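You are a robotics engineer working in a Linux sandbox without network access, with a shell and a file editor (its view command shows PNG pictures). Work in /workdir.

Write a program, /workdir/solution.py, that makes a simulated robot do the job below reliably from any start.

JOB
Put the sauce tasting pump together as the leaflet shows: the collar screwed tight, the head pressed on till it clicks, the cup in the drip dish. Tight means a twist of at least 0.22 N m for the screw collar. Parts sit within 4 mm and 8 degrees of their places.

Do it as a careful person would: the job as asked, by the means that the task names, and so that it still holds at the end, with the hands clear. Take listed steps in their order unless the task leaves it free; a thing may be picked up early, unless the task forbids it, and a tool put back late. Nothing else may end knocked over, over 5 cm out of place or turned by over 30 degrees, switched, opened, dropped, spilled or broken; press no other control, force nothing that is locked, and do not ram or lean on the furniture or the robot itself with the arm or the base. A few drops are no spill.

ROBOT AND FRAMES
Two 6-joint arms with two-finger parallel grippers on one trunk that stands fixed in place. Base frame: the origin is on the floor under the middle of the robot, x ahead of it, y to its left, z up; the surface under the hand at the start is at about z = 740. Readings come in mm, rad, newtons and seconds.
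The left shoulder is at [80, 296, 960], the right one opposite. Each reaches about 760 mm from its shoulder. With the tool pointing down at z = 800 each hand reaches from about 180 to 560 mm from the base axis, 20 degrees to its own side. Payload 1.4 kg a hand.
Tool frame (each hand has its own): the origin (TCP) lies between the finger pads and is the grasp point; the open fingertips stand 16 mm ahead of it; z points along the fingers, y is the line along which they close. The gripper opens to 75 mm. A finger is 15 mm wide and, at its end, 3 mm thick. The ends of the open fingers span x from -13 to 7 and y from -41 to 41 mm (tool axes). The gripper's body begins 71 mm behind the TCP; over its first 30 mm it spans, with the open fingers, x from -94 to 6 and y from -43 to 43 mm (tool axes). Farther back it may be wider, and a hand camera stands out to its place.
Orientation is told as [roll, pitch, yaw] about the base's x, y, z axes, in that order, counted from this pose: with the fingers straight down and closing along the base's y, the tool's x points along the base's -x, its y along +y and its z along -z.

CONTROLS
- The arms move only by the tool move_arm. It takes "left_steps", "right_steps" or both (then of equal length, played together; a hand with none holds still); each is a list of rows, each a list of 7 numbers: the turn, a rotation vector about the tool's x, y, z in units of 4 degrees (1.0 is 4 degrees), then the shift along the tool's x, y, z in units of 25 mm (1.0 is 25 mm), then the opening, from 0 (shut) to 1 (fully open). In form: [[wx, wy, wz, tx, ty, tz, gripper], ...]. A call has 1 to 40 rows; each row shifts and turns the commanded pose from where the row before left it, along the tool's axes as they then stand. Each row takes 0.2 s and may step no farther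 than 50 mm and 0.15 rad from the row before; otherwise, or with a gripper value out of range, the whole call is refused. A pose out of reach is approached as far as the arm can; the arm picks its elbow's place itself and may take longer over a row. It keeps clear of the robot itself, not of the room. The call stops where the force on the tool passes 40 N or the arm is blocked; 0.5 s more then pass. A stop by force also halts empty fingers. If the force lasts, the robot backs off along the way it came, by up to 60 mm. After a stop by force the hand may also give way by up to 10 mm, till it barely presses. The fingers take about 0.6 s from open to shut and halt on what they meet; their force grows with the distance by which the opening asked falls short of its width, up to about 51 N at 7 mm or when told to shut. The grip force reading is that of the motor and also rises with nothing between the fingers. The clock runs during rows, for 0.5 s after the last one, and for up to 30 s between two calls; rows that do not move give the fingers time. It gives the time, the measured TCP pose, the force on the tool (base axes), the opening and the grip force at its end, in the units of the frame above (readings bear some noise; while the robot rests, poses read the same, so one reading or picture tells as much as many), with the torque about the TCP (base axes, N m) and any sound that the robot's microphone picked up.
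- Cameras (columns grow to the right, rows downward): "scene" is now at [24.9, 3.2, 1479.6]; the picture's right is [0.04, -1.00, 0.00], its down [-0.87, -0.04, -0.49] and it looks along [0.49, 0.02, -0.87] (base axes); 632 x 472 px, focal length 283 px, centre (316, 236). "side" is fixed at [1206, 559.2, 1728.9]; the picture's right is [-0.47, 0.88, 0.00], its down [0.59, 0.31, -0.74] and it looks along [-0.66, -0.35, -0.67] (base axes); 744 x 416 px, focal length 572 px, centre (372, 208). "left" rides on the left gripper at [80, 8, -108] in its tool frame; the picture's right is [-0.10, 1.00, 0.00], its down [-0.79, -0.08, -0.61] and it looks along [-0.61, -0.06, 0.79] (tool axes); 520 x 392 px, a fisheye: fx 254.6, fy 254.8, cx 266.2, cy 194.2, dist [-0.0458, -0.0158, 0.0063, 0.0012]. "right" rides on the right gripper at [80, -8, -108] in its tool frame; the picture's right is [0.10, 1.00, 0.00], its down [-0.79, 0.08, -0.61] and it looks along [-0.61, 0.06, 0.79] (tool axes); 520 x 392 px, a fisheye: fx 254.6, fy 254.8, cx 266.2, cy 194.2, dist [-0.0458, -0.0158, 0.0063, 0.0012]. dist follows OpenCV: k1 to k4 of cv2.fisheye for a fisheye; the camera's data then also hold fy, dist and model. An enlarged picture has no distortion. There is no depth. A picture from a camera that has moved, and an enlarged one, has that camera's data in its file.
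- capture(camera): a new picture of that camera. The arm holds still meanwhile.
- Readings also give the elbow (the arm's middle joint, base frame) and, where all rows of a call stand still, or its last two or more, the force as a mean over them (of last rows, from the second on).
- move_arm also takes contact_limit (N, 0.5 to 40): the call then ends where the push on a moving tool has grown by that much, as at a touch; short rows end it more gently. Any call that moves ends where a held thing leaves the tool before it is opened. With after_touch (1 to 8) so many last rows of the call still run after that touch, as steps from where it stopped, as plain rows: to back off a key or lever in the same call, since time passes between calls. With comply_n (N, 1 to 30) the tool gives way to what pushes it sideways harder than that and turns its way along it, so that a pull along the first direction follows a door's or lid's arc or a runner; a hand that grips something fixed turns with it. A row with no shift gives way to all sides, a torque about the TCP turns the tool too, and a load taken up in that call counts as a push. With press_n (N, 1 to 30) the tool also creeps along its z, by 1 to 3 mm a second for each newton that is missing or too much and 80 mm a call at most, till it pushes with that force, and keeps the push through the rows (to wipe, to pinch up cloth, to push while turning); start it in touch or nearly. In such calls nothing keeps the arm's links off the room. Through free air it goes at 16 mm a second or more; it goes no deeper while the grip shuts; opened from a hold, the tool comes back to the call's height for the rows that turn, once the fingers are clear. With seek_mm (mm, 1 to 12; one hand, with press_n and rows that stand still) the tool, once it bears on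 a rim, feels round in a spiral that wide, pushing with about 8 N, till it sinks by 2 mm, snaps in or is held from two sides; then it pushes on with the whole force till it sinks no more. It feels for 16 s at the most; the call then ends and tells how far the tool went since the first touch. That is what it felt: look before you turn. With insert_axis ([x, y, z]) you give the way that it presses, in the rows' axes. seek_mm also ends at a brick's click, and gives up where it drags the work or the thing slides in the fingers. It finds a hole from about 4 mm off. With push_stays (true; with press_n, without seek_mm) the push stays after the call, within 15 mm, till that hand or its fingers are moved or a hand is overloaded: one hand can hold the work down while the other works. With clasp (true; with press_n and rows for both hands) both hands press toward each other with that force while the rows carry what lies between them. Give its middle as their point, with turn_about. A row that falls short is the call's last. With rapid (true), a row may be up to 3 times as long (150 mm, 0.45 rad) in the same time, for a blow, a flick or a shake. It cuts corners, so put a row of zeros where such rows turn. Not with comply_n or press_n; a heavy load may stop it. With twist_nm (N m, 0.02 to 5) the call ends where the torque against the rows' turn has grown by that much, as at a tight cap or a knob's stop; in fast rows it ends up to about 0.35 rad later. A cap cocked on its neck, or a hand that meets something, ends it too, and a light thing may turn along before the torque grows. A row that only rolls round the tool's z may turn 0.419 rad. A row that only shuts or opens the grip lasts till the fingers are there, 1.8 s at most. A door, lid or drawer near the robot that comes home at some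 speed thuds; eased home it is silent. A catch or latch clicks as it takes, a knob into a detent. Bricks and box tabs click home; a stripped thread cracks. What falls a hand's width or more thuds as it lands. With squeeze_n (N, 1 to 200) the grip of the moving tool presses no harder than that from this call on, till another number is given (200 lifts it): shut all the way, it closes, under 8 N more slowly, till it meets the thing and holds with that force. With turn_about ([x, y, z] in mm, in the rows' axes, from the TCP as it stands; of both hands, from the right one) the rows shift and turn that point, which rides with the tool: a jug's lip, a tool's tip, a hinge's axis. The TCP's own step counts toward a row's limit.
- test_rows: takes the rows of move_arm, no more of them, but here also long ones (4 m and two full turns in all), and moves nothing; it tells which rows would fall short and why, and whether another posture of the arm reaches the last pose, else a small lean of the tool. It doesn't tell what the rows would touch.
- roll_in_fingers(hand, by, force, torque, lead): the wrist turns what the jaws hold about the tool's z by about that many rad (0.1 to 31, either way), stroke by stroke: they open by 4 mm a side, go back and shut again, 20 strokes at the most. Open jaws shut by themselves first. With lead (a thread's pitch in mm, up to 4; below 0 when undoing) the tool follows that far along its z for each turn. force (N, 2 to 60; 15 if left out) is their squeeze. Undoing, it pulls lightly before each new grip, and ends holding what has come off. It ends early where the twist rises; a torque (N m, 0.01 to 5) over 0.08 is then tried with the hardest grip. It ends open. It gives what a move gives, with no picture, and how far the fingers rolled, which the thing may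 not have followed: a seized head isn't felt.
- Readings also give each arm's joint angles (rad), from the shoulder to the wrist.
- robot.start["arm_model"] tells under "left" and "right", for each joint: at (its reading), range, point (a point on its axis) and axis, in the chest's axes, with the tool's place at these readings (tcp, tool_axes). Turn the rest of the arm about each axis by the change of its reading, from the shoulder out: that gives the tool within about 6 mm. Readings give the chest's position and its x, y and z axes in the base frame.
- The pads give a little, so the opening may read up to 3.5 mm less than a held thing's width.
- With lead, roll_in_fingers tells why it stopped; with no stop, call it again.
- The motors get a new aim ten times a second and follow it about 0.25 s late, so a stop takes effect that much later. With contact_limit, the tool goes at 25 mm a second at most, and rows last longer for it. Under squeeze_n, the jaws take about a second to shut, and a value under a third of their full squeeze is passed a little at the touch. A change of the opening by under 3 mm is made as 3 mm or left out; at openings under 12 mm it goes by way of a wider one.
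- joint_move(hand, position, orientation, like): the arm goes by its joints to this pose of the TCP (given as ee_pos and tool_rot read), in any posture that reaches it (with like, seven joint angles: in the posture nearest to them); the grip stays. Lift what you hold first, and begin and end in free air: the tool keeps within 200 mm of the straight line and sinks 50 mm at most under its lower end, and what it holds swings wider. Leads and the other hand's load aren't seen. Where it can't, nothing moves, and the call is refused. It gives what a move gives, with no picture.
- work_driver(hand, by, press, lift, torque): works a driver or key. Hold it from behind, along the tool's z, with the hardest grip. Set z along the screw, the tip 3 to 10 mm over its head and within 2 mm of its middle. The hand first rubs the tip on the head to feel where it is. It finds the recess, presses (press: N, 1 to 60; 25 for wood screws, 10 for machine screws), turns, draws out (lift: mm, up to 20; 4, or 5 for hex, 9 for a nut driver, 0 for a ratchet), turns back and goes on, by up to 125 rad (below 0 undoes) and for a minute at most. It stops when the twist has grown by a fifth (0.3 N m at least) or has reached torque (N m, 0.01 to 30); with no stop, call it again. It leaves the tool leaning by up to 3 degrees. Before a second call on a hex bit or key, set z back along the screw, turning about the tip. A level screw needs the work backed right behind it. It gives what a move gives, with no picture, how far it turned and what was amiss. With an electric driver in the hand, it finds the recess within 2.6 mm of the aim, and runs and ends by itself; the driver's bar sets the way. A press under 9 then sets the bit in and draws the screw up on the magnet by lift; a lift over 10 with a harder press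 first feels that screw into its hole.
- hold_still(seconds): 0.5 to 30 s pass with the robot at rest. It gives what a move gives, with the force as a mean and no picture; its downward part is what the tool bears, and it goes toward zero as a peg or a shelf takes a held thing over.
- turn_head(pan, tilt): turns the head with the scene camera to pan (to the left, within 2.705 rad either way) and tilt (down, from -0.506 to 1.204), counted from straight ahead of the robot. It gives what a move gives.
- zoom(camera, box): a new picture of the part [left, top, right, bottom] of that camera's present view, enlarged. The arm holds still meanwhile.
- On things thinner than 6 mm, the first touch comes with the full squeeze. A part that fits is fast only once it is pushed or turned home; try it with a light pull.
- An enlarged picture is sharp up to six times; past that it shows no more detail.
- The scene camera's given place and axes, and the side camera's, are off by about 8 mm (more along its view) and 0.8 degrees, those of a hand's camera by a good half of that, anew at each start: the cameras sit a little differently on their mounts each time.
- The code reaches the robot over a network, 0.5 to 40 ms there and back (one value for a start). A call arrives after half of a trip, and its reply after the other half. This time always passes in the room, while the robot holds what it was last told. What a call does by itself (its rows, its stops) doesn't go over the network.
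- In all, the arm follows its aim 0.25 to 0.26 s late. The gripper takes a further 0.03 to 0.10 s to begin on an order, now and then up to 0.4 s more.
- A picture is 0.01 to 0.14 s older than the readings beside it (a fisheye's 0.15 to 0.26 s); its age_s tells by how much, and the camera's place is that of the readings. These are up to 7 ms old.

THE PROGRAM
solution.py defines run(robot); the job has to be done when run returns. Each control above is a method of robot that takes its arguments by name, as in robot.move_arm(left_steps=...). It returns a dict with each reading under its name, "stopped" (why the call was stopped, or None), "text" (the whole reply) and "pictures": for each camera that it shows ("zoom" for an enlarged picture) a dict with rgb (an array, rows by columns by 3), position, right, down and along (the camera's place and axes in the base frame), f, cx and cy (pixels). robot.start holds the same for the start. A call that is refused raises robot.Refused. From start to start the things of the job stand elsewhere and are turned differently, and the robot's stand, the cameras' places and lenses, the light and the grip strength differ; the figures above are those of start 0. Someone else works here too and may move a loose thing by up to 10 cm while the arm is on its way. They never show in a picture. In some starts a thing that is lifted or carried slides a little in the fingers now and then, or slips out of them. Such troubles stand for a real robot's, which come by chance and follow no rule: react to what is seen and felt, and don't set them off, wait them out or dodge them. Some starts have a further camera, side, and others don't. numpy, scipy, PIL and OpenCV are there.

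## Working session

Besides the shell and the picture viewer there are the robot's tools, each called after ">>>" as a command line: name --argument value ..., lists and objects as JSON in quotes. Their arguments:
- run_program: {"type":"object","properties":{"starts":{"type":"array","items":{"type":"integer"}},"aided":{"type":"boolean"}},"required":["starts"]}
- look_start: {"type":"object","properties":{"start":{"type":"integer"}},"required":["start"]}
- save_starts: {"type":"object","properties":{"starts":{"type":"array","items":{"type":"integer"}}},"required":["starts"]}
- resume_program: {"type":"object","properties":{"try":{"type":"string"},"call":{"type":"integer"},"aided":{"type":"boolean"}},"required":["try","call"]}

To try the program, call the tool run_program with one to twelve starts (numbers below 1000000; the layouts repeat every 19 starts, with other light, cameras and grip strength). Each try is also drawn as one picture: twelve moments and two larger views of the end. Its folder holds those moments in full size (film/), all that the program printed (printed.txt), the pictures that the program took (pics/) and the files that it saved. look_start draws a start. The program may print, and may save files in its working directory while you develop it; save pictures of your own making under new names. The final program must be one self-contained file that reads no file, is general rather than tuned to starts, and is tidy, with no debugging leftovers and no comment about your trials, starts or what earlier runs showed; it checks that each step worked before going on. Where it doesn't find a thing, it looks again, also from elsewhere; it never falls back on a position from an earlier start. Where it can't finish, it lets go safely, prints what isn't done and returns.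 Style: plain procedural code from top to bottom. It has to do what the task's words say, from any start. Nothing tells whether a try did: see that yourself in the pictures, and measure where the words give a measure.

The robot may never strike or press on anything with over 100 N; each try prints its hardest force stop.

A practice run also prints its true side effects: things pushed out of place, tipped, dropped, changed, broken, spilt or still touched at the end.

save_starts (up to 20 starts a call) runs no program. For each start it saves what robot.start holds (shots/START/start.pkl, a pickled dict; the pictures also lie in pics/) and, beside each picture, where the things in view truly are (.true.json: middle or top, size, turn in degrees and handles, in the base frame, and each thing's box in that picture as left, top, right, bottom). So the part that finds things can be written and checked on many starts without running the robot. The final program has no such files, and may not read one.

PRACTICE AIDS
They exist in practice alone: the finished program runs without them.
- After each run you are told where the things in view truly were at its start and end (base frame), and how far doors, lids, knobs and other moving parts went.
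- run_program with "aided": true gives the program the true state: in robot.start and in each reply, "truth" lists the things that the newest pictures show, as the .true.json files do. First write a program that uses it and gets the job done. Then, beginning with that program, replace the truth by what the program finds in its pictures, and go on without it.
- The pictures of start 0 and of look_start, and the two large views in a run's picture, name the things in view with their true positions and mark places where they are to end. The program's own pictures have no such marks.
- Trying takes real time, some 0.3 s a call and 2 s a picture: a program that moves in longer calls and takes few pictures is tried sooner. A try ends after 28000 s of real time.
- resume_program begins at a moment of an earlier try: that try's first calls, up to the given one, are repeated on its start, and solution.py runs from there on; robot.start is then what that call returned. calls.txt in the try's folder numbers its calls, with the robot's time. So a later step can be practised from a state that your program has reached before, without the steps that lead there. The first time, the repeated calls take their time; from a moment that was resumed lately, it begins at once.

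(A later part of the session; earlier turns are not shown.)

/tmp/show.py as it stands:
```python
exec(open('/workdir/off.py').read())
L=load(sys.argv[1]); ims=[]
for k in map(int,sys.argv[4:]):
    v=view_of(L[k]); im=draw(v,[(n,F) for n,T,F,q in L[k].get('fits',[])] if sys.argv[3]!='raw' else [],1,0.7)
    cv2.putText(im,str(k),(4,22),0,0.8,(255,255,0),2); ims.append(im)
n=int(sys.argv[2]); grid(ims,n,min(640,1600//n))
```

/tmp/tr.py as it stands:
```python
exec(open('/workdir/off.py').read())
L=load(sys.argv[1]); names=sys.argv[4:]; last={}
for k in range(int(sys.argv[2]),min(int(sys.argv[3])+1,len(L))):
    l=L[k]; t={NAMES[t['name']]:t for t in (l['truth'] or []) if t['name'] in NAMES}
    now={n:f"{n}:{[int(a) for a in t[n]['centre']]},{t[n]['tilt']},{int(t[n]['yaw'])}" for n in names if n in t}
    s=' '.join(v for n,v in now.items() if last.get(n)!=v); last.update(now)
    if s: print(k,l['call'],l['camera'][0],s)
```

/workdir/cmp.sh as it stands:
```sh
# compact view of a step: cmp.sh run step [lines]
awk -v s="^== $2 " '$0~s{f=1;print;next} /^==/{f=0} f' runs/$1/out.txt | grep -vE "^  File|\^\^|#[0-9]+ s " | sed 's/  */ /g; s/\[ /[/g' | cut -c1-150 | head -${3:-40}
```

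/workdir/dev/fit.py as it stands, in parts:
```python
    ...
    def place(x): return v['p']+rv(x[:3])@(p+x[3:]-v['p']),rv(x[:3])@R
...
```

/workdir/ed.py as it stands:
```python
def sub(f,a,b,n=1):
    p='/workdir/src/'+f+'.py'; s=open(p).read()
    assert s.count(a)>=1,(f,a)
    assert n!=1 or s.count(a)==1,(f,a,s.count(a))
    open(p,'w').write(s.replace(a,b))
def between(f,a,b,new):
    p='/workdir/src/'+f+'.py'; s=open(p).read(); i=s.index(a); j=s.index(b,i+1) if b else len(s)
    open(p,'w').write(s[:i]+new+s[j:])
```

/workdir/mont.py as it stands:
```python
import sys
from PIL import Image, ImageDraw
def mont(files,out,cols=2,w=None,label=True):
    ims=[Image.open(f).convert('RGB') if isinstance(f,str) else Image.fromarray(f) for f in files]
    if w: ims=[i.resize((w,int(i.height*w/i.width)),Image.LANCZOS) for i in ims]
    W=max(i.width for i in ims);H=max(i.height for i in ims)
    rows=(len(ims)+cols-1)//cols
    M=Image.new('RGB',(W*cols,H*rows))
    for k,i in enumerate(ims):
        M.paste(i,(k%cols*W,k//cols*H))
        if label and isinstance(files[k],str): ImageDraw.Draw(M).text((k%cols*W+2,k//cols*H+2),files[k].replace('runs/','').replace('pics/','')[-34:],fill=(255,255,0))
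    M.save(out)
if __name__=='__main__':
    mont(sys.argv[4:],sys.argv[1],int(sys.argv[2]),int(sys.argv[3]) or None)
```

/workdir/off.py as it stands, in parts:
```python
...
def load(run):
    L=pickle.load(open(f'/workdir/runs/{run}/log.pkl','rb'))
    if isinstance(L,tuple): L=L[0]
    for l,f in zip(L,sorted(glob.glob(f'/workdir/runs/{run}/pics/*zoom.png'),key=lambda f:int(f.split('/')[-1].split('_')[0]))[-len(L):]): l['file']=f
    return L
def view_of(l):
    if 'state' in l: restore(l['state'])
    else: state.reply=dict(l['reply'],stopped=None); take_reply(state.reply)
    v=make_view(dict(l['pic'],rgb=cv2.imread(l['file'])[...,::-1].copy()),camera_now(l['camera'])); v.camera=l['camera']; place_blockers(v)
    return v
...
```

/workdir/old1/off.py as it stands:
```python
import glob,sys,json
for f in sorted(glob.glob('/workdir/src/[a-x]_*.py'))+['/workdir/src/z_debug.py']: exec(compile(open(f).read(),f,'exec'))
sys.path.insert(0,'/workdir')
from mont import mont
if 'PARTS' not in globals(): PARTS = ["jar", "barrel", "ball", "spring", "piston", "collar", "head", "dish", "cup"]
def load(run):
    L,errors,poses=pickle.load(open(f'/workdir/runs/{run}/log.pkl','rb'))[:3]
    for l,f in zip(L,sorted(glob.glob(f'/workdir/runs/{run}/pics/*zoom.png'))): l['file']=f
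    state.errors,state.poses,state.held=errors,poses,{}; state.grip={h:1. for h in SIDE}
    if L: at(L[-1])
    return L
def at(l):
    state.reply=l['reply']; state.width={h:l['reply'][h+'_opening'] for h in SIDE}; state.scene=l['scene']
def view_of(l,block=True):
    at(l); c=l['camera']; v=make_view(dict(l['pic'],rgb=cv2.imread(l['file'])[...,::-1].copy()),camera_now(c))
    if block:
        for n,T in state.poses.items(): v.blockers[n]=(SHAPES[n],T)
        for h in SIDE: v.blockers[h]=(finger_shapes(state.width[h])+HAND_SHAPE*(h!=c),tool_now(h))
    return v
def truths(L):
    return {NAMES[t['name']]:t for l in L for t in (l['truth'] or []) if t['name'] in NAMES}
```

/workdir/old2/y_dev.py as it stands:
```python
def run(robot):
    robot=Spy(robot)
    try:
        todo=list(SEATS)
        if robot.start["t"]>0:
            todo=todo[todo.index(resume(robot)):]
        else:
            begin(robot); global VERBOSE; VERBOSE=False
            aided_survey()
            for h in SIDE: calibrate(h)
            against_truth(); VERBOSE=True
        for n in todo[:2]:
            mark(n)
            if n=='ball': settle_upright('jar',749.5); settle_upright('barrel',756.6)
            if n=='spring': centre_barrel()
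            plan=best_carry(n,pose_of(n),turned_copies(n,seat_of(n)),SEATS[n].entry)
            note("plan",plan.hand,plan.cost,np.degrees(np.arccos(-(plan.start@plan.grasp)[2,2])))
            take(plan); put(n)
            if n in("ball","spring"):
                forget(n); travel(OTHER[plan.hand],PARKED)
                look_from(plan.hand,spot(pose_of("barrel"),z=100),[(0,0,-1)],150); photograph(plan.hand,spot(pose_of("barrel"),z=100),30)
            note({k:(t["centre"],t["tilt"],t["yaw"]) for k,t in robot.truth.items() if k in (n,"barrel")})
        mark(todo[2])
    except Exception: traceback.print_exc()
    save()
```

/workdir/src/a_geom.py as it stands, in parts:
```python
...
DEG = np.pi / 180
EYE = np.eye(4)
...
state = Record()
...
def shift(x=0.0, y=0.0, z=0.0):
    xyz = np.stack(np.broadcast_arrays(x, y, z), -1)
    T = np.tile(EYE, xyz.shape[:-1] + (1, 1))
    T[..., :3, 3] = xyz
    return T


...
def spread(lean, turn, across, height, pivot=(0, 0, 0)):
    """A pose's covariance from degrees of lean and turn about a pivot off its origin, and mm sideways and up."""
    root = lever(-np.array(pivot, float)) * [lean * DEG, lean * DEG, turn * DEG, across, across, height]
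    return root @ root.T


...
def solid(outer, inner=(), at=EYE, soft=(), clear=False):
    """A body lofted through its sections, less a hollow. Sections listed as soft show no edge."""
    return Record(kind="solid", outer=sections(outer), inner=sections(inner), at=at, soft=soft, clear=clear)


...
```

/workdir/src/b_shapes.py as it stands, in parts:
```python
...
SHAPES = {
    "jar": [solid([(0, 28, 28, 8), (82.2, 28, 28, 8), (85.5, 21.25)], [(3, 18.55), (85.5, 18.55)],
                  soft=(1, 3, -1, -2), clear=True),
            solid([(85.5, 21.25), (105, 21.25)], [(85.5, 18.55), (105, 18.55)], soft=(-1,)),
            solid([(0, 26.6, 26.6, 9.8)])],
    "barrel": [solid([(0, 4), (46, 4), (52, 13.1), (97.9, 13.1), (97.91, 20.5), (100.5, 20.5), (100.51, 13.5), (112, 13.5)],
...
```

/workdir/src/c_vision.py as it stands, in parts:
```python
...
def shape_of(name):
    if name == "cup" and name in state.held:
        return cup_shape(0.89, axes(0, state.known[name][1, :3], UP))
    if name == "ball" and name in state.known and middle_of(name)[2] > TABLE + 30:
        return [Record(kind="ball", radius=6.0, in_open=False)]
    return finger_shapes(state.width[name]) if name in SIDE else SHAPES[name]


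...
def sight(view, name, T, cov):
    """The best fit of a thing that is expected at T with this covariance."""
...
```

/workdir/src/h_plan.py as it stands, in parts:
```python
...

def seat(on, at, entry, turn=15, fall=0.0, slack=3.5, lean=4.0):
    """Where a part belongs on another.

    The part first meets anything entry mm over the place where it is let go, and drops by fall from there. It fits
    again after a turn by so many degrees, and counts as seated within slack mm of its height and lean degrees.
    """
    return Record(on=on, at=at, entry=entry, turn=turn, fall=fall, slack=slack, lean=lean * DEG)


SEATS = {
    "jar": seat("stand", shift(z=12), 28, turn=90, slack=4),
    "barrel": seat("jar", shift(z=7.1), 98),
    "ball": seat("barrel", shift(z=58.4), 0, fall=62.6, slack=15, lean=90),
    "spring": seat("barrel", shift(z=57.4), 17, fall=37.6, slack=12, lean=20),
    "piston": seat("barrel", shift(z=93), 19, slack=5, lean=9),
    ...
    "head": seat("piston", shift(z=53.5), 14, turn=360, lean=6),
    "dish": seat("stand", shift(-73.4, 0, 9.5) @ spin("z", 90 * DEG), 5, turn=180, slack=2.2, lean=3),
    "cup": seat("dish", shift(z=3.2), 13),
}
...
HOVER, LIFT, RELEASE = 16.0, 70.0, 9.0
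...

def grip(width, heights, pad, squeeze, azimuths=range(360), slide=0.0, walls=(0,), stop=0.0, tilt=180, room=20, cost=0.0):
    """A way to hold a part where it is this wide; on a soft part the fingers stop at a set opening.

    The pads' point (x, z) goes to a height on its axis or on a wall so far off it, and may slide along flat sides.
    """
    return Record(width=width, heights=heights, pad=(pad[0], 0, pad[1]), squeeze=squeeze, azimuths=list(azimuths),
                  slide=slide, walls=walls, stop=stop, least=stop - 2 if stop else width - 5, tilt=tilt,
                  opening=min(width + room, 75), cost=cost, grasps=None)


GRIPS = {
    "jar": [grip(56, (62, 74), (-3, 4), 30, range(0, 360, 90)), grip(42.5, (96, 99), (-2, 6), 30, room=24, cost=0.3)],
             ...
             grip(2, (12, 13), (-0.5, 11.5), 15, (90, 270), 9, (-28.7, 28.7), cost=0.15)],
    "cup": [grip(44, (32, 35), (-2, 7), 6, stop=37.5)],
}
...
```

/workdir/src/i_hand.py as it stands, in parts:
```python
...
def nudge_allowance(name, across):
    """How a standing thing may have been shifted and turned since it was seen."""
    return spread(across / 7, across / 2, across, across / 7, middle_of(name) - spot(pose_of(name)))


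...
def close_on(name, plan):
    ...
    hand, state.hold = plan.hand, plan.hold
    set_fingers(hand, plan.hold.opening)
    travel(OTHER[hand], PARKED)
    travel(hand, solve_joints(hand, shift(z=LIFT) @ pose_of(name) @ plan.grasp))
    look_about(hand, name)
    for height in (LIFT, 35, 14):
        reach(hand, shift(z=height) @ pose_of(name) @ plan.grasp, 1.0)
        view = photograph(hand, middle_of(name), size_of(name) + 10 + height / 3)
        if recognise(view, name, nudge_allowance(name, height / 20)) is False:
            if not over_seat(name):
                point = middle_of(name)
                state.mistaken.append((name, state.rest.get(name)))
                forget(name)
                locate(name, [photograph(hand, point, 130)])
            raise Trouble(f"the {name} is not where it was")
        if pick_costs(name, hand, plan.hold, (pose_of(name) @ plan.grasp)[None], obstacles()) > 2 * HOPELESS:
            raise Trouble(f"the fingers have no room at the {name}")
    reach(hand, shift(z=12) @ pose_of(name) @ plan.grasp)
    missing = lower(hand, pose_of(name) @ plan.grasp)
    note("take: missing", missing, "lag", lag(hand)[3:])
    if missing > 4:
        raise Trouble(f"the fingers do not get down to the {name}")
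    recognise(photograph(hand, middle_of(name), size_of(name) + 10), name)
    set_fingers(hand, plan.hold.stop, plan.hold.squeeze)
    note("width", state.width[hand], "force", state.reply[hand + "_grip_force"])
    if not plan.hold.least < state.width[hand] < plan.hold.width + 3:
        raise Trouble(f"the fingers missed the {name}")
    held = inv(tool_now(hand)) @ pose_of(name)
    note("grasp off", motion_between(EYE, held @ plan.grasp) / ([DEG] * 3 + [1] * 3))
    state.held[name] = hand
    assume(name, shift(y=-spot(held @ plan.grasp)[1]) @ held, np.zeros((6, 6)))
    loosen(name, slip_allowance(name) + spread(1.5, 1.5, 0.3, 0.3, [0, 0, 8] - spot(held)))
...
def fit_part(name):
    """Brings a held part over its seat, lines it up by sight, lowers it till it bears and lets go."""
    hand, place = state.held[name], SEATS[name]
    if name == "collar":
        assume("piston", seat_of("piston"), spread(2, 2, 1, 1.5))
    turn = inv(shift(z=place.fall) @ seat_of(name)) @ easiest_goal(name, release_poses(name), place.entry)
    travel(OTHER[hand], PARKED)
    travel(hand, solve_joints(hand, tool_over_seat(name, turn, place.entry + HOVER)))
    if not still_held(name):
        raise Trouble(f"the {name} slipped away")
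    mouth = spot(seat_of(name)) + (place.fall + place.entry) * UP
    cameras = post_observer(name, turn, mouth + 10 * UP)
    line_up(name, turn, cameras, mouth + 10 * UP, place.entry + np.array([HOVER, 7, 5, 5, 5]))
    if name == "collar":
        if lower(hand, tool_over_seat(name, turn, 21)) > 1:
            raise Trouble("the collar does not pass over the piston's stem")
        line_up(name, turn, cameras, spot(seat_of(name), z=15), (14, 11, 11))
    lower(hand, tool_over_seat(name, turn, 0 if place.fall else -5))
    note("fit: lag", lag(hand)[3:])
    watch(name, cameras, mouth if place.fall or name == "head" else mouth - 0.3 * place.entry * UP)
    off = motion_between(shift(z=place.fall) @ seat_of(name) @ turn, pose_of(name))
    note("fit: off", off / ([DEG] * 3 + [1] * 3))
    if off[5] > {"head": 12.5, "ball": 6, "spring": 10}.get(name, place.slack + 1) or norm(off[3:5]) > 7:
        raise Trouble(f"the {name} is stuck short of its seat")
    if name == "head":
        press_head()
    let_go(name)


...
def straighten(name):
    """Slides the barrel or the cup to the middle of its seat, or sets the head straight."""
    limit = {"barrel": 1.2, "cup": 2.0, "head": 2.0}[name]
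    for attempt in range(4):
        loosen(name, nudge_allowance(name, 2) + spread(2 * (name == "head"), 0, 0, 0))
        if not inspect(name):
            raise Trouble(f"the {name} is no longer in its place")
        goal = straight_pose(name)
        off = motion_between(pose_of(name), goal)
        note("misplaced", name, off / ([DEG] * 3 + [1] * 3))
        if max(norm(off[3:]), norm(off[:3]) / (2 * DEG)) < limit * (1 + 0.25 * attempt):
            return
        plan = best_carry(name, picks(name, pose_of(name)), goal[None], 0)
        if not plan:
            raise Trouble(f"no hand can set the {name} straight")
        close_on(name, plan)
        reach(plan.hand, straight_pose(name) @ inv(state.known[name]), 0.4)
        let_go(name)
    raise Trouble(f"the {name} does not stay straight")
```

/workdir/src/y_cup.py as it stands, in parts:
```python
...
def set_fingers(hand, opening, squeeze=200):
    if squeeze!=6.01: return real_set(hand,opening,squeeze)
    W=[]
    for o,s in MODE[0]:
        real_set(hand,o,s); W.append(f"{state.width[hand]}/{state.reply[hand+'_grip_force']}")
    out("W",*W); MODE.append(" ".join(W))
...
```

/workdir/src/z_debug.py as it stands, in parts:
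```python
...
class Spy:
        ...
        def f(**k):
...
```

>>> run_program --starts '[67,64,65,66]' --aided true

```text
start 67: the program ran to its end; ended at 676 s after 602 calls; force stops 0; side effects: pump cup broken; picture: runs/036_start67/film.png
truly, at the start (base frame, mm): square pump jar middle [385.0, -275.0, 792.0], turned 171.0 degrees; pump barrel middle [426.0, 308.0, 753.0], turned -123.0 degrees; valve ball middle [354.0, 329.0, 746.0], turned -30.0 degrees; pump spring middle [370.0, 51.0, 758.0], turned -119.0 degrees; pump piston middle [292.0, 100.0, 781.0], turned -78.0 degrees; drip dish middle [369.0, -409.0, 748.0], turned -36.0 degrees; tasting cup middle [505.0, -211.0, 758.0], turned 39.0 degrees; screw collar middle [605.0, -195.0, 754.0], turned 134.0 degrees; pump head middle [242.0, 188.0, 756.0], turned 122.0 degrees; drying board middle [320.0, 195.0, 767.0], turned -90.0 degrees; pump stand middle [358.0, -50.0, 760.0], turned -90.0 degrees; pump leaflet middle [558.0, 163.0, 873.0], turned -89.0 degrees
truly, at the end (base frame, mm): square pump jar middle [385.0, -275.0, 792.0], turned 171.0 degrees; pump barrel middle [426.0, 308.0, 753.0], turned -123.0 degrees; valve ball middle [354.0, 329.0, 746.0], turned -30.0 degrees; pump spring middle [370.0, 51.0, 758.0], turned -119.0 degrees; pump piston middle [292.0, 100.0, 781.0], turned -78.0 degrees; drip dish middle [369.0, -409.0, 748.0], turned -36.0 degrees; tasting cup middle [526.0, -214.0, 758.0], turned 44.0 degrees; screw collar middle [613.0, -286.0, 754.0], turned 135.0 degrees; pump head middle [242.0, 188.0, 756.0], turned 122.0 degrees; drying board middle [320.0, 195.0, 767.0], turned -90.0 degrees; pump leaflet middle [558.0, 163.0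, 873.0], turned -89.0 degrees
P39 right 20 ['47.6/0.1 43.7/0.3 37.7/5.0'] 37.7/5.4 37.7/5.1 True True slip 2.4 0.5
P40.5 right 54 ['47.6/0.0 44.7/0.0 39.3/1.9'] 39.3/2.9 39.3/2.0 True True slip 0.6 0.5
P38 right 20 ['47.5/0.0 37.7/5.9'] 37.7/6.3 37.7/6.2 True True slip 1.1 0.2
   !! 259 move_arm stopped in row 3 (rig he measured one []
P39 right 54 ['47.7/0.1 43.7/0.1 39.1/2.5'] 39.1/2.4 39.1/2.3 True True slip 0.3 0.4
   !! 338 move_arm stopped in row 3 (rig he measured one []
P40.5 right 20 ['48.2/0.1 44.2/0.4 39.1/3.9'] 39.1/4.1 39.1/3.9 True True slip 0.8 0.1
P38 right 53 ['47.0/0.1 38.8/5.0'] 38.8/5.3 38.8/4.0 True True slip 2.5 0.5
P39 right 20 ['47.7/0.1 44.7/0.7 39.2/0.1'] 39.3/0.5 39.3/0.2 True True slip 0.7 0.3
   !! 570 move_arm None ['heard: crack'] e ['heard: crack']

start 64: the program ran to its end; ended at 345 s after 284 calls; force stops 0; side effects: pump cup broken; picture: runs/036_start64/film.png
truly, at the start (base frame, mm): square pump jar middle [295.0, -86.0, 792.0], turned 113.0 degrees; pump barrel middle [432.0, 223.0, 761.0], turned 104.0 degrees; valve ball middle [240.0, 76.0, 746.0], turned -46.0 degrees; pump spring middle [258.0, 134.0, 758.0], turned -17.0 degrees; pump piston middle [404.0, 317.0, 781.0], turned -92.0 degrees; drip dish middle [387.0, -211.0, 748.0], turned 68.0 degrees; tasting cup middle [554.0, -213.0, 758.0], turned 137.0 degrees; screw collar middle [560.0, -62.0, 754.0], turned 166.0 degrees; pump head middle [318.0, 493.0, 756.0], turned -143.0 degrees; drying board middle [389.0, 269.0, 767.0], turned -82.0 degrees; pump stand middle [408.0, 50.0, 760.0], turned -90.0 degrees; pump leaflet middle [614.0, 290.0, 873.0], turned -90.0 degrees
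truly, at the end (base frame, mm): square pump jar middle [295.0, -86.0, 792.0], turned 113.0 degrees; pump barrel middle [432.0, 223.0, 761.0], turned 104.0 degrees; valve ball middle [240.0, 76.0, 746.0], turned -46.0 degrees; pump spring middle [258.0, 134.0, 758.0], turned -17.0 degrees; pump piston middle [404.0, 317.0, 781.0], turned -92.0 degrees; drip dish middle [387.0, -211.0, 748.0], turned 68.0 degrees; tasting cup middle [564.0, -215.0, 758.0], turned 125.0 degrees; screw collar middle [560.0, -62.0, 754.0], turned 166.0 degrees; pump head middle [318.0, 493.0, 756.0], turned -143.0 degrees; drying board middle [389.0, 269.0, 767.0], turned -82.0 degrees; pump leaflet middle [614.0, 290.0, 873.0], turned -90.0 degrees
P39 right 20 ['47.7/0.1 43.8/0.9 38.9/3.7'] 38.9/2.8 38.9/3.4 True True slip 0.6 0.1
   !! 116 move_arm stopped in row 2 (rig he measured one []
P40.5 right 54 ['47.9/0.1 44.1/1.3 39.0/4.7'] 39.0/4.7 39.0/5.0 True True slip 0.1 0.1
P38 right 20 ['47.0/0.0 38.0/1.8'] 38.0/2.2 38.0/1.5 True True slip 1.3 2.8
   !! 256 move_arm stopped in row 3 (rig e ['heard: crack']

start 65: the program ran to its end; ended at 439 s after 362 calls; force stops 0; side effects: pump cup broken; picture: runs/036_start65/film.png
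truly, at the start (base frame, mm): square pump jar middle [520.0, -301.0, 792.0], turned -129.0 degrees; pump barrel middle [296.0, 14.0, 758.0], turned -85.0 degrees; valve ball middle [229.0, 246.0, 746.0], turned 129.0 degrees; pump spring middle [260.0, -89.0, 758.0], turned 133.0 degrees; pump piston middle [427.0, 73.0, 773.0], turned -165.0 degrees; drip dish middle [310.0, -412.0, 748.0], turned 26.0 degrees; tasting cup middle [366.0, -209.0, 758.0], turned -90.0 degrees; screw collar middle [567.0, -185.0, 754.0], turned 118.0 degrees; pump head middle [416.0, 169.0, 764.0], turned -119.0 degrees; pump stand middle [408.0, -50.0, 760.0], turned -90.0 degrees; drying board middle [384.0, 243.0, 767.0], turned -104.0 degrees; pump leaflet middle [609.0, 180.0, 873.0], turned -91.0 degrees
truly, at the end (base frame, mm): square pump jar middle [520.0, -301.0, 792.0], turned -129.0 degrees; pump barrel middle [296.0, 14.0, 758.0], turned -85.0 degrees; valve ball middle [229.0, 246.0, 746.0], turned 129.0 degrees; pump spring middle [260.0, -89.0, 758.0], turned 133.0 degrees; pump piston middle [427.0, 73.0, 773.0], turned -165.0 degrees; drip dish middle [310.0, -412.0, 748.0], turned 26.0 degrees; tasting cup middle [415.0, -373.0, 758.0], turned -82.0 degrees; screw collar middle [567.0, -185.0, 754.0], turned 118.0 degrees; pump head middle [416.0, 169.0, 764.0], turned -119.0 degrees; drying board middle [384.0, 243.0, 767.0], turned -104.0 degrees
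P39 right 20 ['48.0/0.2 44.5/0.1 37.8/5.7'] 38.0/5.6 37.8/6.2 True True slip 0.2 0.2
   !! 116 move_arm stopped in row 3 (rig he measured one []
P40.5 left 54 ['48.0/0.0 44.0/0.8 39.8/3.6'] 39.8/3.9 39.8/3.6 True True slip 0.1 0.4
   !! 196 move_arm stopped in row 2 (lef he measured one []
P38 20 ['46.8/0.1 38.5/3.6'] TROUBLE the right arm was stopped: stopped in row 9 (right hand): the held thing left the tool; th
   !! 279 move_arm stopped in row 9 (rig he measured one []
P39 right 54 ['48.2/0.1 43.5/0.5 38.8/1.5'] 38.8/0.6 38.8/0.6 True True slip 0.1 0.7
   !! 333 move_arm stopped in row 3 (rig he measured one []
   !! 335 move_arm stopped in row 2 (rig e ['heard: crack']

start 66: the program ran to its end; ended at 497 s after 394 calls; force stops 0; side effects: pump cup broken; picture: runs/036_start66/film.png
truly, at the start (base frame, mm): square pump jar middle [577.0, -102.0, 792.0], turned 33.0 degrees; pump barrel middle [507.0, 315.0, 756.0], turned -29.0 degrees; valve ball middle [349.0, 190.0, 746.0], turned -65.0 degrees; pump spring middle [379.0, 315.0, 766.0], turned 107.0 degrees; pump piston middle [434.0, 499.0, 773.0], turned 74.0 degrees; drip dish middle [376.0, -71.0, 748.0], turned -110.0 degrees; tasting cup middle [466.0, -104.0, 758.0], turned 2.0 degrees; screw collar middle [301.0, 106.0, 754.0], turned -106.0 degrees; pump head middle [473.0, 228.0, 762.0], turned 96.0 degrees; drying board middle [407.0, 325.0, 767.0], turned -81.0 degrees; pump stand middle [458.0, 100.0, 760.0], turned -90.0 degrees; pump leaflet middle [660.0, 367.0, 873.0], turned -90.0 degrees
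truly, at the end (base frame, mm): square pump jar middle [577.0, -102.0, 792.0], turned 33.0 degrees; pump barrel middle [507.0, 315.0, 756.0], turned -29.0 degrees; valve ball middle [349.0, 190.0, 746.0], turned -65.0 degrees; pump spring middle [379.0, 315.0, 766.0], turned 107.0 degrees; pump piston middle [434.0, 499.0, 773.0], turned 74.0 degrees; drip dish middle [376.0, -71.0, 748.0], turned -110.0 degrees; tasting cup middle [501.0, -150.0, 758.0], turned -157.0 degrees; screw collar middle [301.0, 106.0, 754.0], turned -106.0 degrees; pump head middle [473.0, 228.0, 762.0], turned 96.0 degrees; drying board middle [407.0, 325.0, 767.0], turned -81.0 degrees; pump leaflet middle [660.0, 367.0, 873.0], turned -90.0 degrees
P39 right 20 ['48.1/0.1 44.1/0.1 38.0/3.8'] 38.0/4.3 38.0/3.7 True True slip 0.4 0.1
   !! 108 move_arm stopped in row 2 (rig he measured one []
P40.5 left 54 ['48.1/0.0 44.1/1.0 39.9/3.6'] 39.9/3.6 39.9/3.5 True True slip 2.3 1.9
P38 right 20 ['47.0/0.0 37.8/5.0'] 37.8/5.2 37.8/5.2 True True slip 2.6 0.5
   !! 235 move_arm stopped in row 2 (rig he measured one []
P39 right 54 ['47.9/0.1 43.9/0.0 38.2/3.4'] 38.2/3.3 38.2/3.4 True True slip 0.7 1.0
   !! 305 move_arm stopped in row 2 (rig he measured one []
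P40.5 right 20 ['48.3/0.1 44.3/0.1 40.9/0.0'] 40.9/0.1 40.9/0.0 True False slip 0.0 0.0
P40.5 20 ['48.3/0.1 44.3/0.1 40.9/0.0'] TROUBLE the cup slipped away
   !! 373 move_arm stopped in row 3 (rig e ['heard: crack']
```

```bash
cd /workdir; for r in 034_start63 035_start63; do echo "## $r"; awk '/left the tool/{f=1} f' runs/$r/out.txt | grep -v " s \(jar\|barrel\|ball\|spring\|piston\|dish\|collar\|head\)" | sed 's/  */ /g; s/\[ /[/g' | cut -c1-110 | grep -E "cup|TROUBLE|plan" | head -32; python /tmp/tr.py $r 0 400 cup | tail -5; done
```

```text
## 034_start63
 located cup 0.47 scene [483.3 -128.23 758.7 ] [0.98 0. 0.19]
 #99 s cup q0.41 sh0.92 s0 d[0.3 0.7 -0.3][0.5 0.1 -0.2]
 located cup 0.65 left [335.34 10.69 768.2 ] [0.98 0. 0.19]
 #102 l cup q0.58 sh1.00 s11 d[-0.3 -3.4 -12.2][6. 0.2 -0.8]
 #104 r cup q0.18 sh0.97 s3 d[-0.1 -0.3 -1.1][-0.1 -7. -2.3]
 located cup 0.47 scene [483.96 -127.33 758.7 ] [0.98 0. 0.19]
 #116 s cup q0.40 sh0.92 s1 d[-0.1 -0.3 3.6][-0.9 0.5 1.2]
 located cup 0.49 right [468.87 -130.78 758. ] [0. 0. 1.]
 #118 r cup q0.17 sh0.89 s1 d[-0. 0.1 -2.9][0.6 2.2 -3.6]
 located cup 0.56 right [484.79 -122.01 758. ] [0. 0. 1.]
 #123 r cup q0.29 sh0.95 s0 d[-0.1 -0.4 0. ][0.4 -0.1 -0.3]
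 located cup 0.52 right [483.25 -128.54 758. ] [0. 0. -1.]
 #124 r cup q0.24 sh0.91 s1 d[-0.3 -0.2 -0.4][2.8 0.1 0.3]
 located cup 0.47 left [478.35 -133.82 758.7 ] [0.98 0. 0.19]
 #126 l cup q0.27 sh0.95 s2 d[0.2 0.1 -3. ][1.7 4.4 3.4]
 located cup 0.6 left [218.52 279.5 758.7 ] [0.98 0. 0.19]
 #129 l cup q0.23 sh1.00 s4 d[4. 0.9 -0.6][0.8 -0.7 -0.5]
 located cup 0.44 right [475.44 -125.04 758.7 ] [0.98 0. 0.19]
 #131 r cup q0.28 sh0.83 s1 d[-1.3 -0.2 3.8][-1.2 -1. -2.6]
 located cup 0.47 scene [483.95 -127.32 758.7 ] [0.98 0. 0.19]
 #149 s cup q0.42 sh0.92 s1 d[-0.1 -0.4 3.5][-2.3 0.9 3. ]
 located cup 0.45 right [495.84 -127.1 758. ] [0. 0. 1.]
 #151 r cup q0.10 sh1.00 s1 d[0.5 -0.4 -1.3][0.6 -1.1 -1. ]
 located cup 0.66 left [337.72 11.28 768.2 ] [0.98 0. 0.19]
 #153 l cup q0.54 sh1.00 s3 d[0. -2.6 0.7][3.2 -2.2 0.6]
 #155 r cup q0.13 sh0.93 s2 d[-0.1 -0.3 -1.1][2.6 -4.4 -0.9]
78 316 r cup:[401, -235, 830],1,46
79 321 r cup:[397, -240, 788],2,167
80 334 r cup:[400, -240, 758],0,168
88 371 l cup:[400, -236, 824],1,169
89 385 s cup:[485, -129, 763],162,122
## 035_start63
 #56 l cup q0.12 sh0.90 s12 d[-0.8 -3.4 2.1][-2.8 -0.8 -5.7]
 #56 l cup q0.29 sh0.67 s7 d[6. 6.5 -5.9][8.7 1.3 11.1]
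 located cup 0.68 scene [369.79 368.86 758.7 ] [0.98 0. 0.19]
 #69 s cup q0.60 sh1.00 s3 d[0.5 -0.6 -7.7][-0.2 -1. 2.2]
 #71 l cup q0.44 sh1.00 s3 d[0.8 -0.1 0.1][-1.9 -0.9 2.5]
 #72 l cup q0.40 sh0.94 s2 d[0.4 -0.3 0.5][-0. -0.1 1.9]
 #73 l cup q0.37 sh0.78 s1 d[0.1 -0.2 0. ][1. -1.3 0.5]
 #74 l cup q0.40 sh0.71 s1 d[0.2 -0.1 0.1][-0.3 0.4 0.4]
 #75 l cup q0.37 sh0.95 s0 d[-0.5 0.8 -0.7][-0.2 0.6 -0.2]
 #76 l cup q0.37 sh0.95 s0 d[0.2 0.3 -0. ][-0.1 -0.1 -0. ]
 #77 l cup q0.36 sh0.95 s0 d[0.5 0.6 -0.1][0.2 0.5 -0. ]
 #78 l cup q0.40 sh0.90 s3 d[0.6 -0.4 1.3][-3.8 0.1 4.9]
 #80 s cup q0.75 sh1.00 s0 d[0.1 -0. -0.1][1.1 0.8 0.5]
 #82 l cup q0.46 sh1.00 s0 d[0.1 -0. 0. ][-0.9 -0.9 0.9]
 #83 l cup q0.35 sh0.89 s0 d[-0.1 0.1 0.2][0.2 -0.6 0.1]
 located cup 0.7 scene [371.54 370.17 758.7 ] [0.98 0. 0.19]
 #95 s cup q0.62 sh1.00 s2 d[0.5 -0.6 -6.6][-0.2 -0.9 1.2]
 #97 l cup q0.41 sh1.00 s1 d[0.2 0.3 -0.2][0.1 1. 1.4]
 #98 l cup q0.40 sh1.00 s1 d[0.6 -0.2 0.3][-0.2 -0.2 1. ]
 #99 l cup q0.35 sh1.00 s2 d[0.7 -0.1 0.2][0. -0.9 0.5]
 located cup 0.7 scene [371.23 368.24 758.7 ] [0.98 0. 0.19]
 #111 s cup q0.60 sh1.00 s1 d[0.7 -0.4 2.3][-0.4 1. 1.5]
 #113 l cup q0.45 sh1.00 s1 d[0.5 -0.4 0.5][-0.5 -0.7 1.1]
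 #114 l cup q0.36 sh0.91 s0 d[-0.2 0.2 0.1][0. 0.1 -0.1]
 located cup 0.7 scene [371.12 368.04 758.7 ] [0.98 0. 0.19]
 #126 s cup q0.60 sh1.00 s1 d[0.7 -0.4 2.3][-0.3 1. 1.3]
 #128 s cup q0.78 sh1.00 s0 d[0.1 -0. 0.1][0. -0.1 0. ]
56 171 l cup:[380, 363, 759],81,147
75 223 l cup:[380, 364, 827],81,147
76 229 l cup:[380, 364, 828],80,147
77 233 l cup:[386, 365, 789],81,147
78 255 l cup:[384, 366, 759],81,148
```

```bash
cd /workdir; python /tmp/show.py 034_start63 4 fit 99 102 118 123; cp m.png m2.png; python /tmp/show.py 035_start63 4 fit 82 83 99 114; python -c "
import cv2,numpy as np
cv2.imwrite('m.png',np.vstack([cv2.imread('m2.png'),cv2.imread('m.png')]))"
```

```text
(no output)
```

View /workdir/m.png

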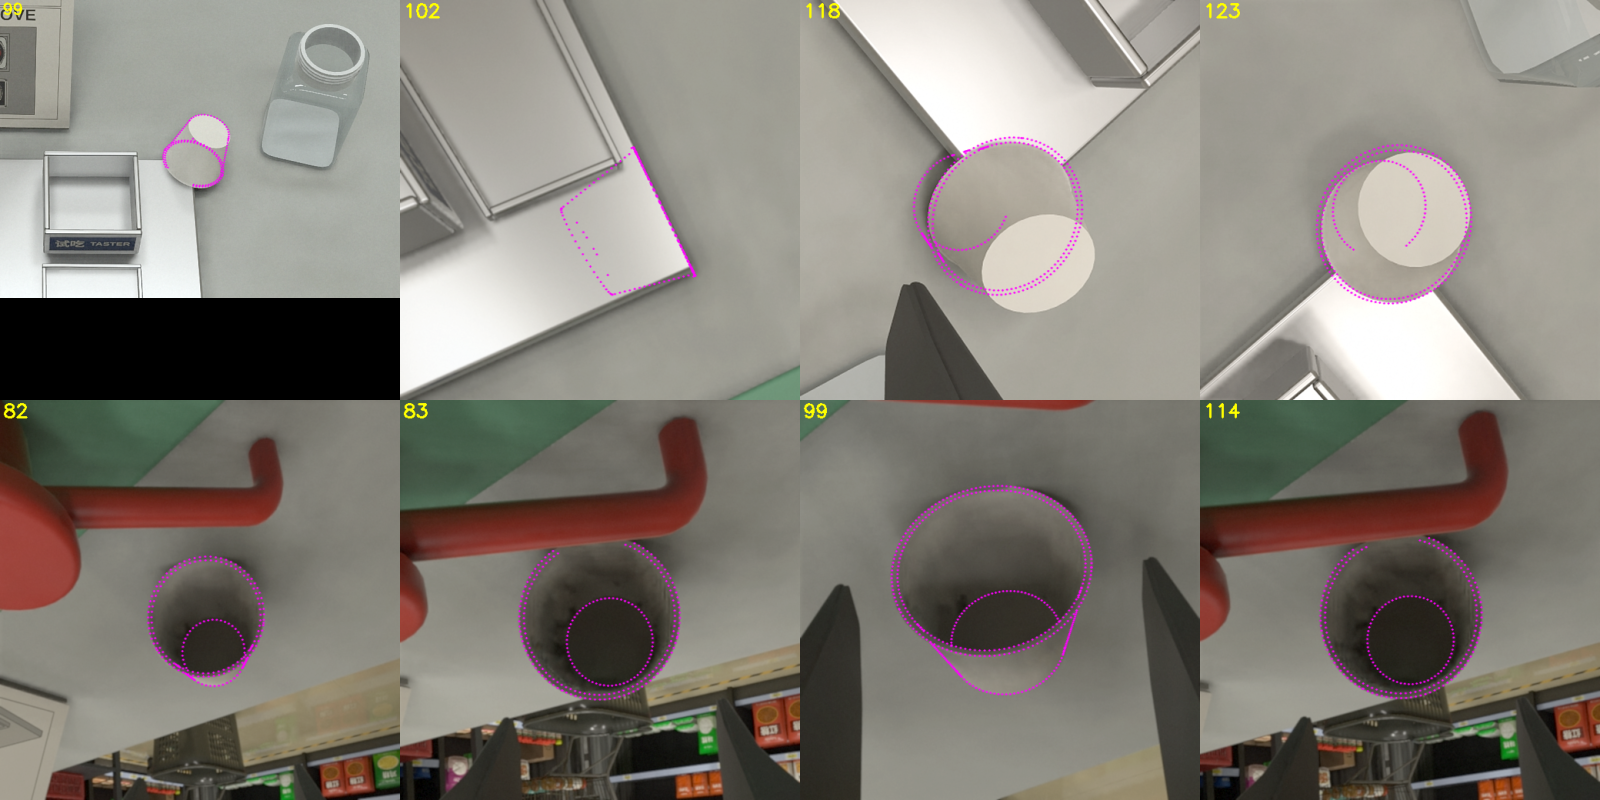

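```bash
cd /workdir; for r in runs/02[4-7]* runs/03[013]*; do [ -f $r/out.txt ] && echo "$(basename $r): $(awk '/^==/{s=$2 $4; n++} /!!.*left the tool|thud/{if(s!~/cup/)printf "%s:SLIP ", s} /is not where it was|gone /{if(!(s in d)){printf "%s:moved ", s; d[s]=1}} END{printf "(last %d)", n}' $r/out.txt)"; done; sh cmp.sh 033_start59 2 70 | grep -v "^ #" | head -30; python /tmp/tr.py 033_start59 60 100 barrel | head -20
```

```text
026_start0: 3ball:moved (last 5)
026_start2: (last 5)
027_start0: 12cup:moved (last 14)
027_start4: 12cup:moved (last 14)
030_start4: (last 4)
031_start39: 3ball:moved (last 5)
031_start40: (last 14)
031_start41: 4spring:moved (last 6)
031_start43: (last 4)
031_start44: 2barrel:moved 10head:moved (last 12)
031_start45: 3ball:moved (last 5)
033_start58: 2barrel:SLIP 3ball:moved (last 5)
033_start59: 1jar:moved 2barrel:SLIP (last 16)
033_start60: 1jar:moved (last 9)
033_start62: (last 9)
033_start63: (last 16)
033_start64: 12cup:moved 14cup:moved (last 16)
== 2 the barrel in the jar at call 236 t 263
 plan left False 0.19 26.2 35.08
 take: missing -1.23 lag [0.2 -0.41 -0.86]
 width 25.9 force 26.4
 grasp off [-0.23 0.12 0.18 -1.17 -0.17 -1.23]
 goal cost 0.19
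 plan right True 0.54 27 1.01
 take: missing 0.42 lag [-1.26 0.45 -1.45]
 width 25.9 force 26.4
 grasp off [-0.17 0.15 -0.2 0.69 0.63 -1.39]
 !! 328 move_arm stopped in row 9 (right hand): the held thing left the tool; the commanded pose is now the measured one []
 TROUBLE the right arm was stopped: stopped in row 9 (right hand): the held thing left the tool; the commanded pose is now the measured one
 located barrel 0.86 scene [388.04 -218.05 753.5 ] [0.99 0. 0.16]
 plan right True 1.24 27 0.95
 take: missing -0.3 lag [-1.29 -0.13 -2.43]
 width 24.8 force 26.6
 grasp off [0.11 0.13 0.2 -0.31 0.11 -1.21]
 goal cost 0.25
 off [-0.7 0.69 0.93 -3.1 -2.58 -2.26]
 off [0.06 0.26 0.14 0.69 -1.13 -0.04]
 off [-0.3 0.01 -0.04 -0.53 -1.31 -0.75]
 off [0.23 -0.09 -0.5 -0.75 1.4 0.19]
 off [-0.02 0.2 1.31 0.07 -0.34 -0.12]
 fit: lag [-3.17 -2.87 -9.32]
 fit: off [0.01 -0.28 -0.74 1.92 0.55 0.29]
60 197 r barrel:[410, 337, 753],82,-166
73 276 l barrel:[409, 337, 824],82,-166
74 281 l barrel:[363, -226, 780],81,-163
75 292 l barrel:[365, -229, 753],82,-160
83 335 s barrel:[381, -216, 753],82,56
99 378 r barrel:[381, -217, 826],82,56
100 382 r barrel:[396, 52, 930],1,126
```

```bash
cd /workdir; python - <<'E'
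from ed import *
between('h_plan','def seat(on','SEATS = {','''def seat(on, at, entry, turn=15, fall=0.0, sink=5.0, slack=3.5, lean=4.0):
    """Where a part belongs on another.

    The part first meets anything entry mm over the place where it is let go, and drops by fall from there. It is
    lowered till it bears, by up to sink mm too far. It fits again after a turn by so many degrees, and counts as
    seated within slack mm of its height and lean degrees.
    """
    return Record(on=on, at=at, entry=entry, turn=turn, fall=fall, sink=sink, slack=slack, lean=lean * DEG)


''')
sub('h_plan','fall=62.6,','fall=62.6, sink=0,')
sub('h_plan','fall=37.6,','fall=37.6, sink=0,')
sub('h_plan','turn=180, slack','turn=180, sink=2, slack')
sub('h_plan','shift(z=3.2), 13)','shift(z=3.2), 13, sink=1)')
sub('i_hand','0 if place.fall else -5','-place.sink')
between('h_plan','def grip(width','GRIPS = {','''def grip(width, heights, pad, squeeze, azimuths=range(360), slide=0.0, walls=(0,), give=5, tilt=180, room=20, cost=0.0):
    """A way to hold a part where it is this wide; it reads up to give mm less under the squeeze.

    The pads' point (x, z) goes to a height on its axis or on a wall so far off it, and may slide along flat sides.
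    """
    return Record(width=width, heights=heights, pad=(pad[0], 0, pad[1]), squeeze=squeeze, azimuths=list(azimuths),
                  slide=slide, walls=walls, least=max(width - give, 0.6), tilt=tilt, opening=min(width + room, 75),
                  cost=cost, grasps=None)


''')
sub('h_plan','(-2, 7), 6, stop=37.5)','(-2, 7), 4, give=12)')
sub('i_hand','set_fingers(hand, plan.hold.stop, plan.hold.squeeze)','set_fingers(hand, 0, plan.hold.squeeze)')
sub('c_vision','cup_shape(0.89, axes','cup_shape(np.clip(state.width[state.held[name]] / 43, 0.8, 1), axes')
sub('i_hand','"cup": 2.0,','"cup": 2.4,')
sub('i_hand','nudge_allowance(name, height / 20)) is False','nudge_allowance(name, height / 20), strict=-0.06 * (height < LIFT)) is False')
E
grep -h "width.*force" runs/03[013]*/out.txt | awk '$2<8' | head; cat > /tmp/q.py <<'E'
exec(open('/workdir/off.py').read())
VERBOSE=False
name='cup'; rows=[]
def cupv(soft):
    def cup_shape(narrowing=1.0, at=EYE):
        outer, inner = ([(z, r * narrowing, r, r * narrowing) for z, r in rows] for rows in (((0, 15.6), (34.5, 21.2), (34.51, 22.2), (36, 22.2)), ((1, 14.8), (36, 20.9))))
        return [solid(outer, inner, at, soft=soft)]
    globals()['cup_shape']=cup_shape; SHAPES['cup']=cup_shape()
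for run in ('033_start64','035_start63','034_start65','035_start66','033_start59'):
    L=load(run); ks=[k for k,l in enumerate(L) if any(f[0]==name for f in l.get('fits',[]))]
    for k in ks[::max(1,len(ks)//14)]:
        v=view_of(L[k]); f=[f for f in L[k]['fits'] if f[0]==name][-1]
        if name not in state.known: continue
        q=[]
        for soft in ((2,3),(2,3,-2),(2,3,-1,-2)):
            cupv(soft); q.append(sight(v,name,f[2],spread(1,1,1,1)).quality); q.append(sight(v,name,shift(22,14,0)@f[2],spread(2,2,3,3)).quality)
        rows.append(q)
R=np.array(rows); print(len(R)); print(np.percentile(R,[0,5,10,25,50,90,100],axis=0))
E
python /tmp/q.py
```

```text
    width 0.0 force 2.8
    width 2.5 force 17.4
    width 2.4 force 17.6
84
[[0.   0.   0.   0.   0.   0.  ]
 [0.   0.   0.   0.   0.   0.  ]
 [0.   0.   0.   0.   0.   0.  ]
 [0.34 0.02 0.38 0.02 0.41 0.02]
 [0.51 0.1  0.56 0.09 0.63 0.07]
 [0.73 0.49 0.76 0.42 0.81 0.44]
 [0.82 0.65 0.81 0.66 0.99 0.68]]
```

```bash
cd /workdir; ls; ls src; wc -l src/*; cat build.sh; cat src/y_dev.py
```

```text
bak
build.sh
cal.pkl
cal2.pkl
cal3.pkl
cal4.pkl
cal5.pkl
cmp.sh
dev
ed.py
m.png
m2.png
m3.png
mont.py
off.py
old1
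old2
parts4.pkl
parts5.pkl
parts6.pkl
pics
runs
shots
shp.py
solution.py
src
start0
sum.sh
t.py
truth19.json
a_geom.py
b_shapes.py
c_vision.py
d_arm.py
e_clear.py
f_move.py
g_look.py
h_find.py
h_plan.py
i_hand.py
j_screw.py
k_job.py
y_cup.py
y_dev.py
y_dev2.py
y_grip.py
y_probe.py
y_survey.py
z_debug.py
   245 src/a_geom.py
    54 src/b_shapes.py
   179 src/c_vision.py
   173 src/d_arm.py
    89 src/e_clear.py
   184 src/f_move.py
   113 src/g_look.py
   217 src/h_find.py
   190 src/h_plan.py
   300 src/i_hand.py
    89 src/j_screw.py
   107 src/k_job.py
    33 src/y_cup.py
    17 src/y_dev.py
    16 src/y_dev2.py
    13 src/y_grip.py
    20 src/y_probe.py
    11 src/y_survey.py
    73 src/z_debug.py
  2123 total
cd /workdir/src; cat [a-x]_*.py z_debug.py $1 > ../solution.py
real_run, real_insist, ALL = run, insist, list(STEPS)
def insist(step,*arguments):
    k=[i for i,s in enumerate(ALL) if s[1] is step and tuple(s[2:])==arguments and i>=state.at][0]; state.at=k+1
    mark(f"{k} {ALL[k][0]}")
    try: real_insist(step,*arguments)
    finally:
        if k==0 and "stand" in state.known: against_truth()
        elif arguments: out("    truth",{n:(t["centre"],t["tilt"],t["yaw"]) for n,t in state.robot.truth.items() if n in(arguments[0],SEATS[arguments[0]].on)})
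        save()
def run(robot):
    global begin
    robot=Spy(robot); t0=time.time(); state.at=0
    if robot.start["t"]>0:
        state.at=first=int(resume(robot).split()[0]); state.at=first; STEPS[:first]=[]; begin=lambda robot:None
    try: real_run(robot)
    except Exception: print("CRASH",traceback.format_exc()[-400:])
    mark("99 end"); save(); print("calls",robot.calls,"pics",len(LOG),"real",round(time.time()-t0),"cpu",round(time.process_time()))
```

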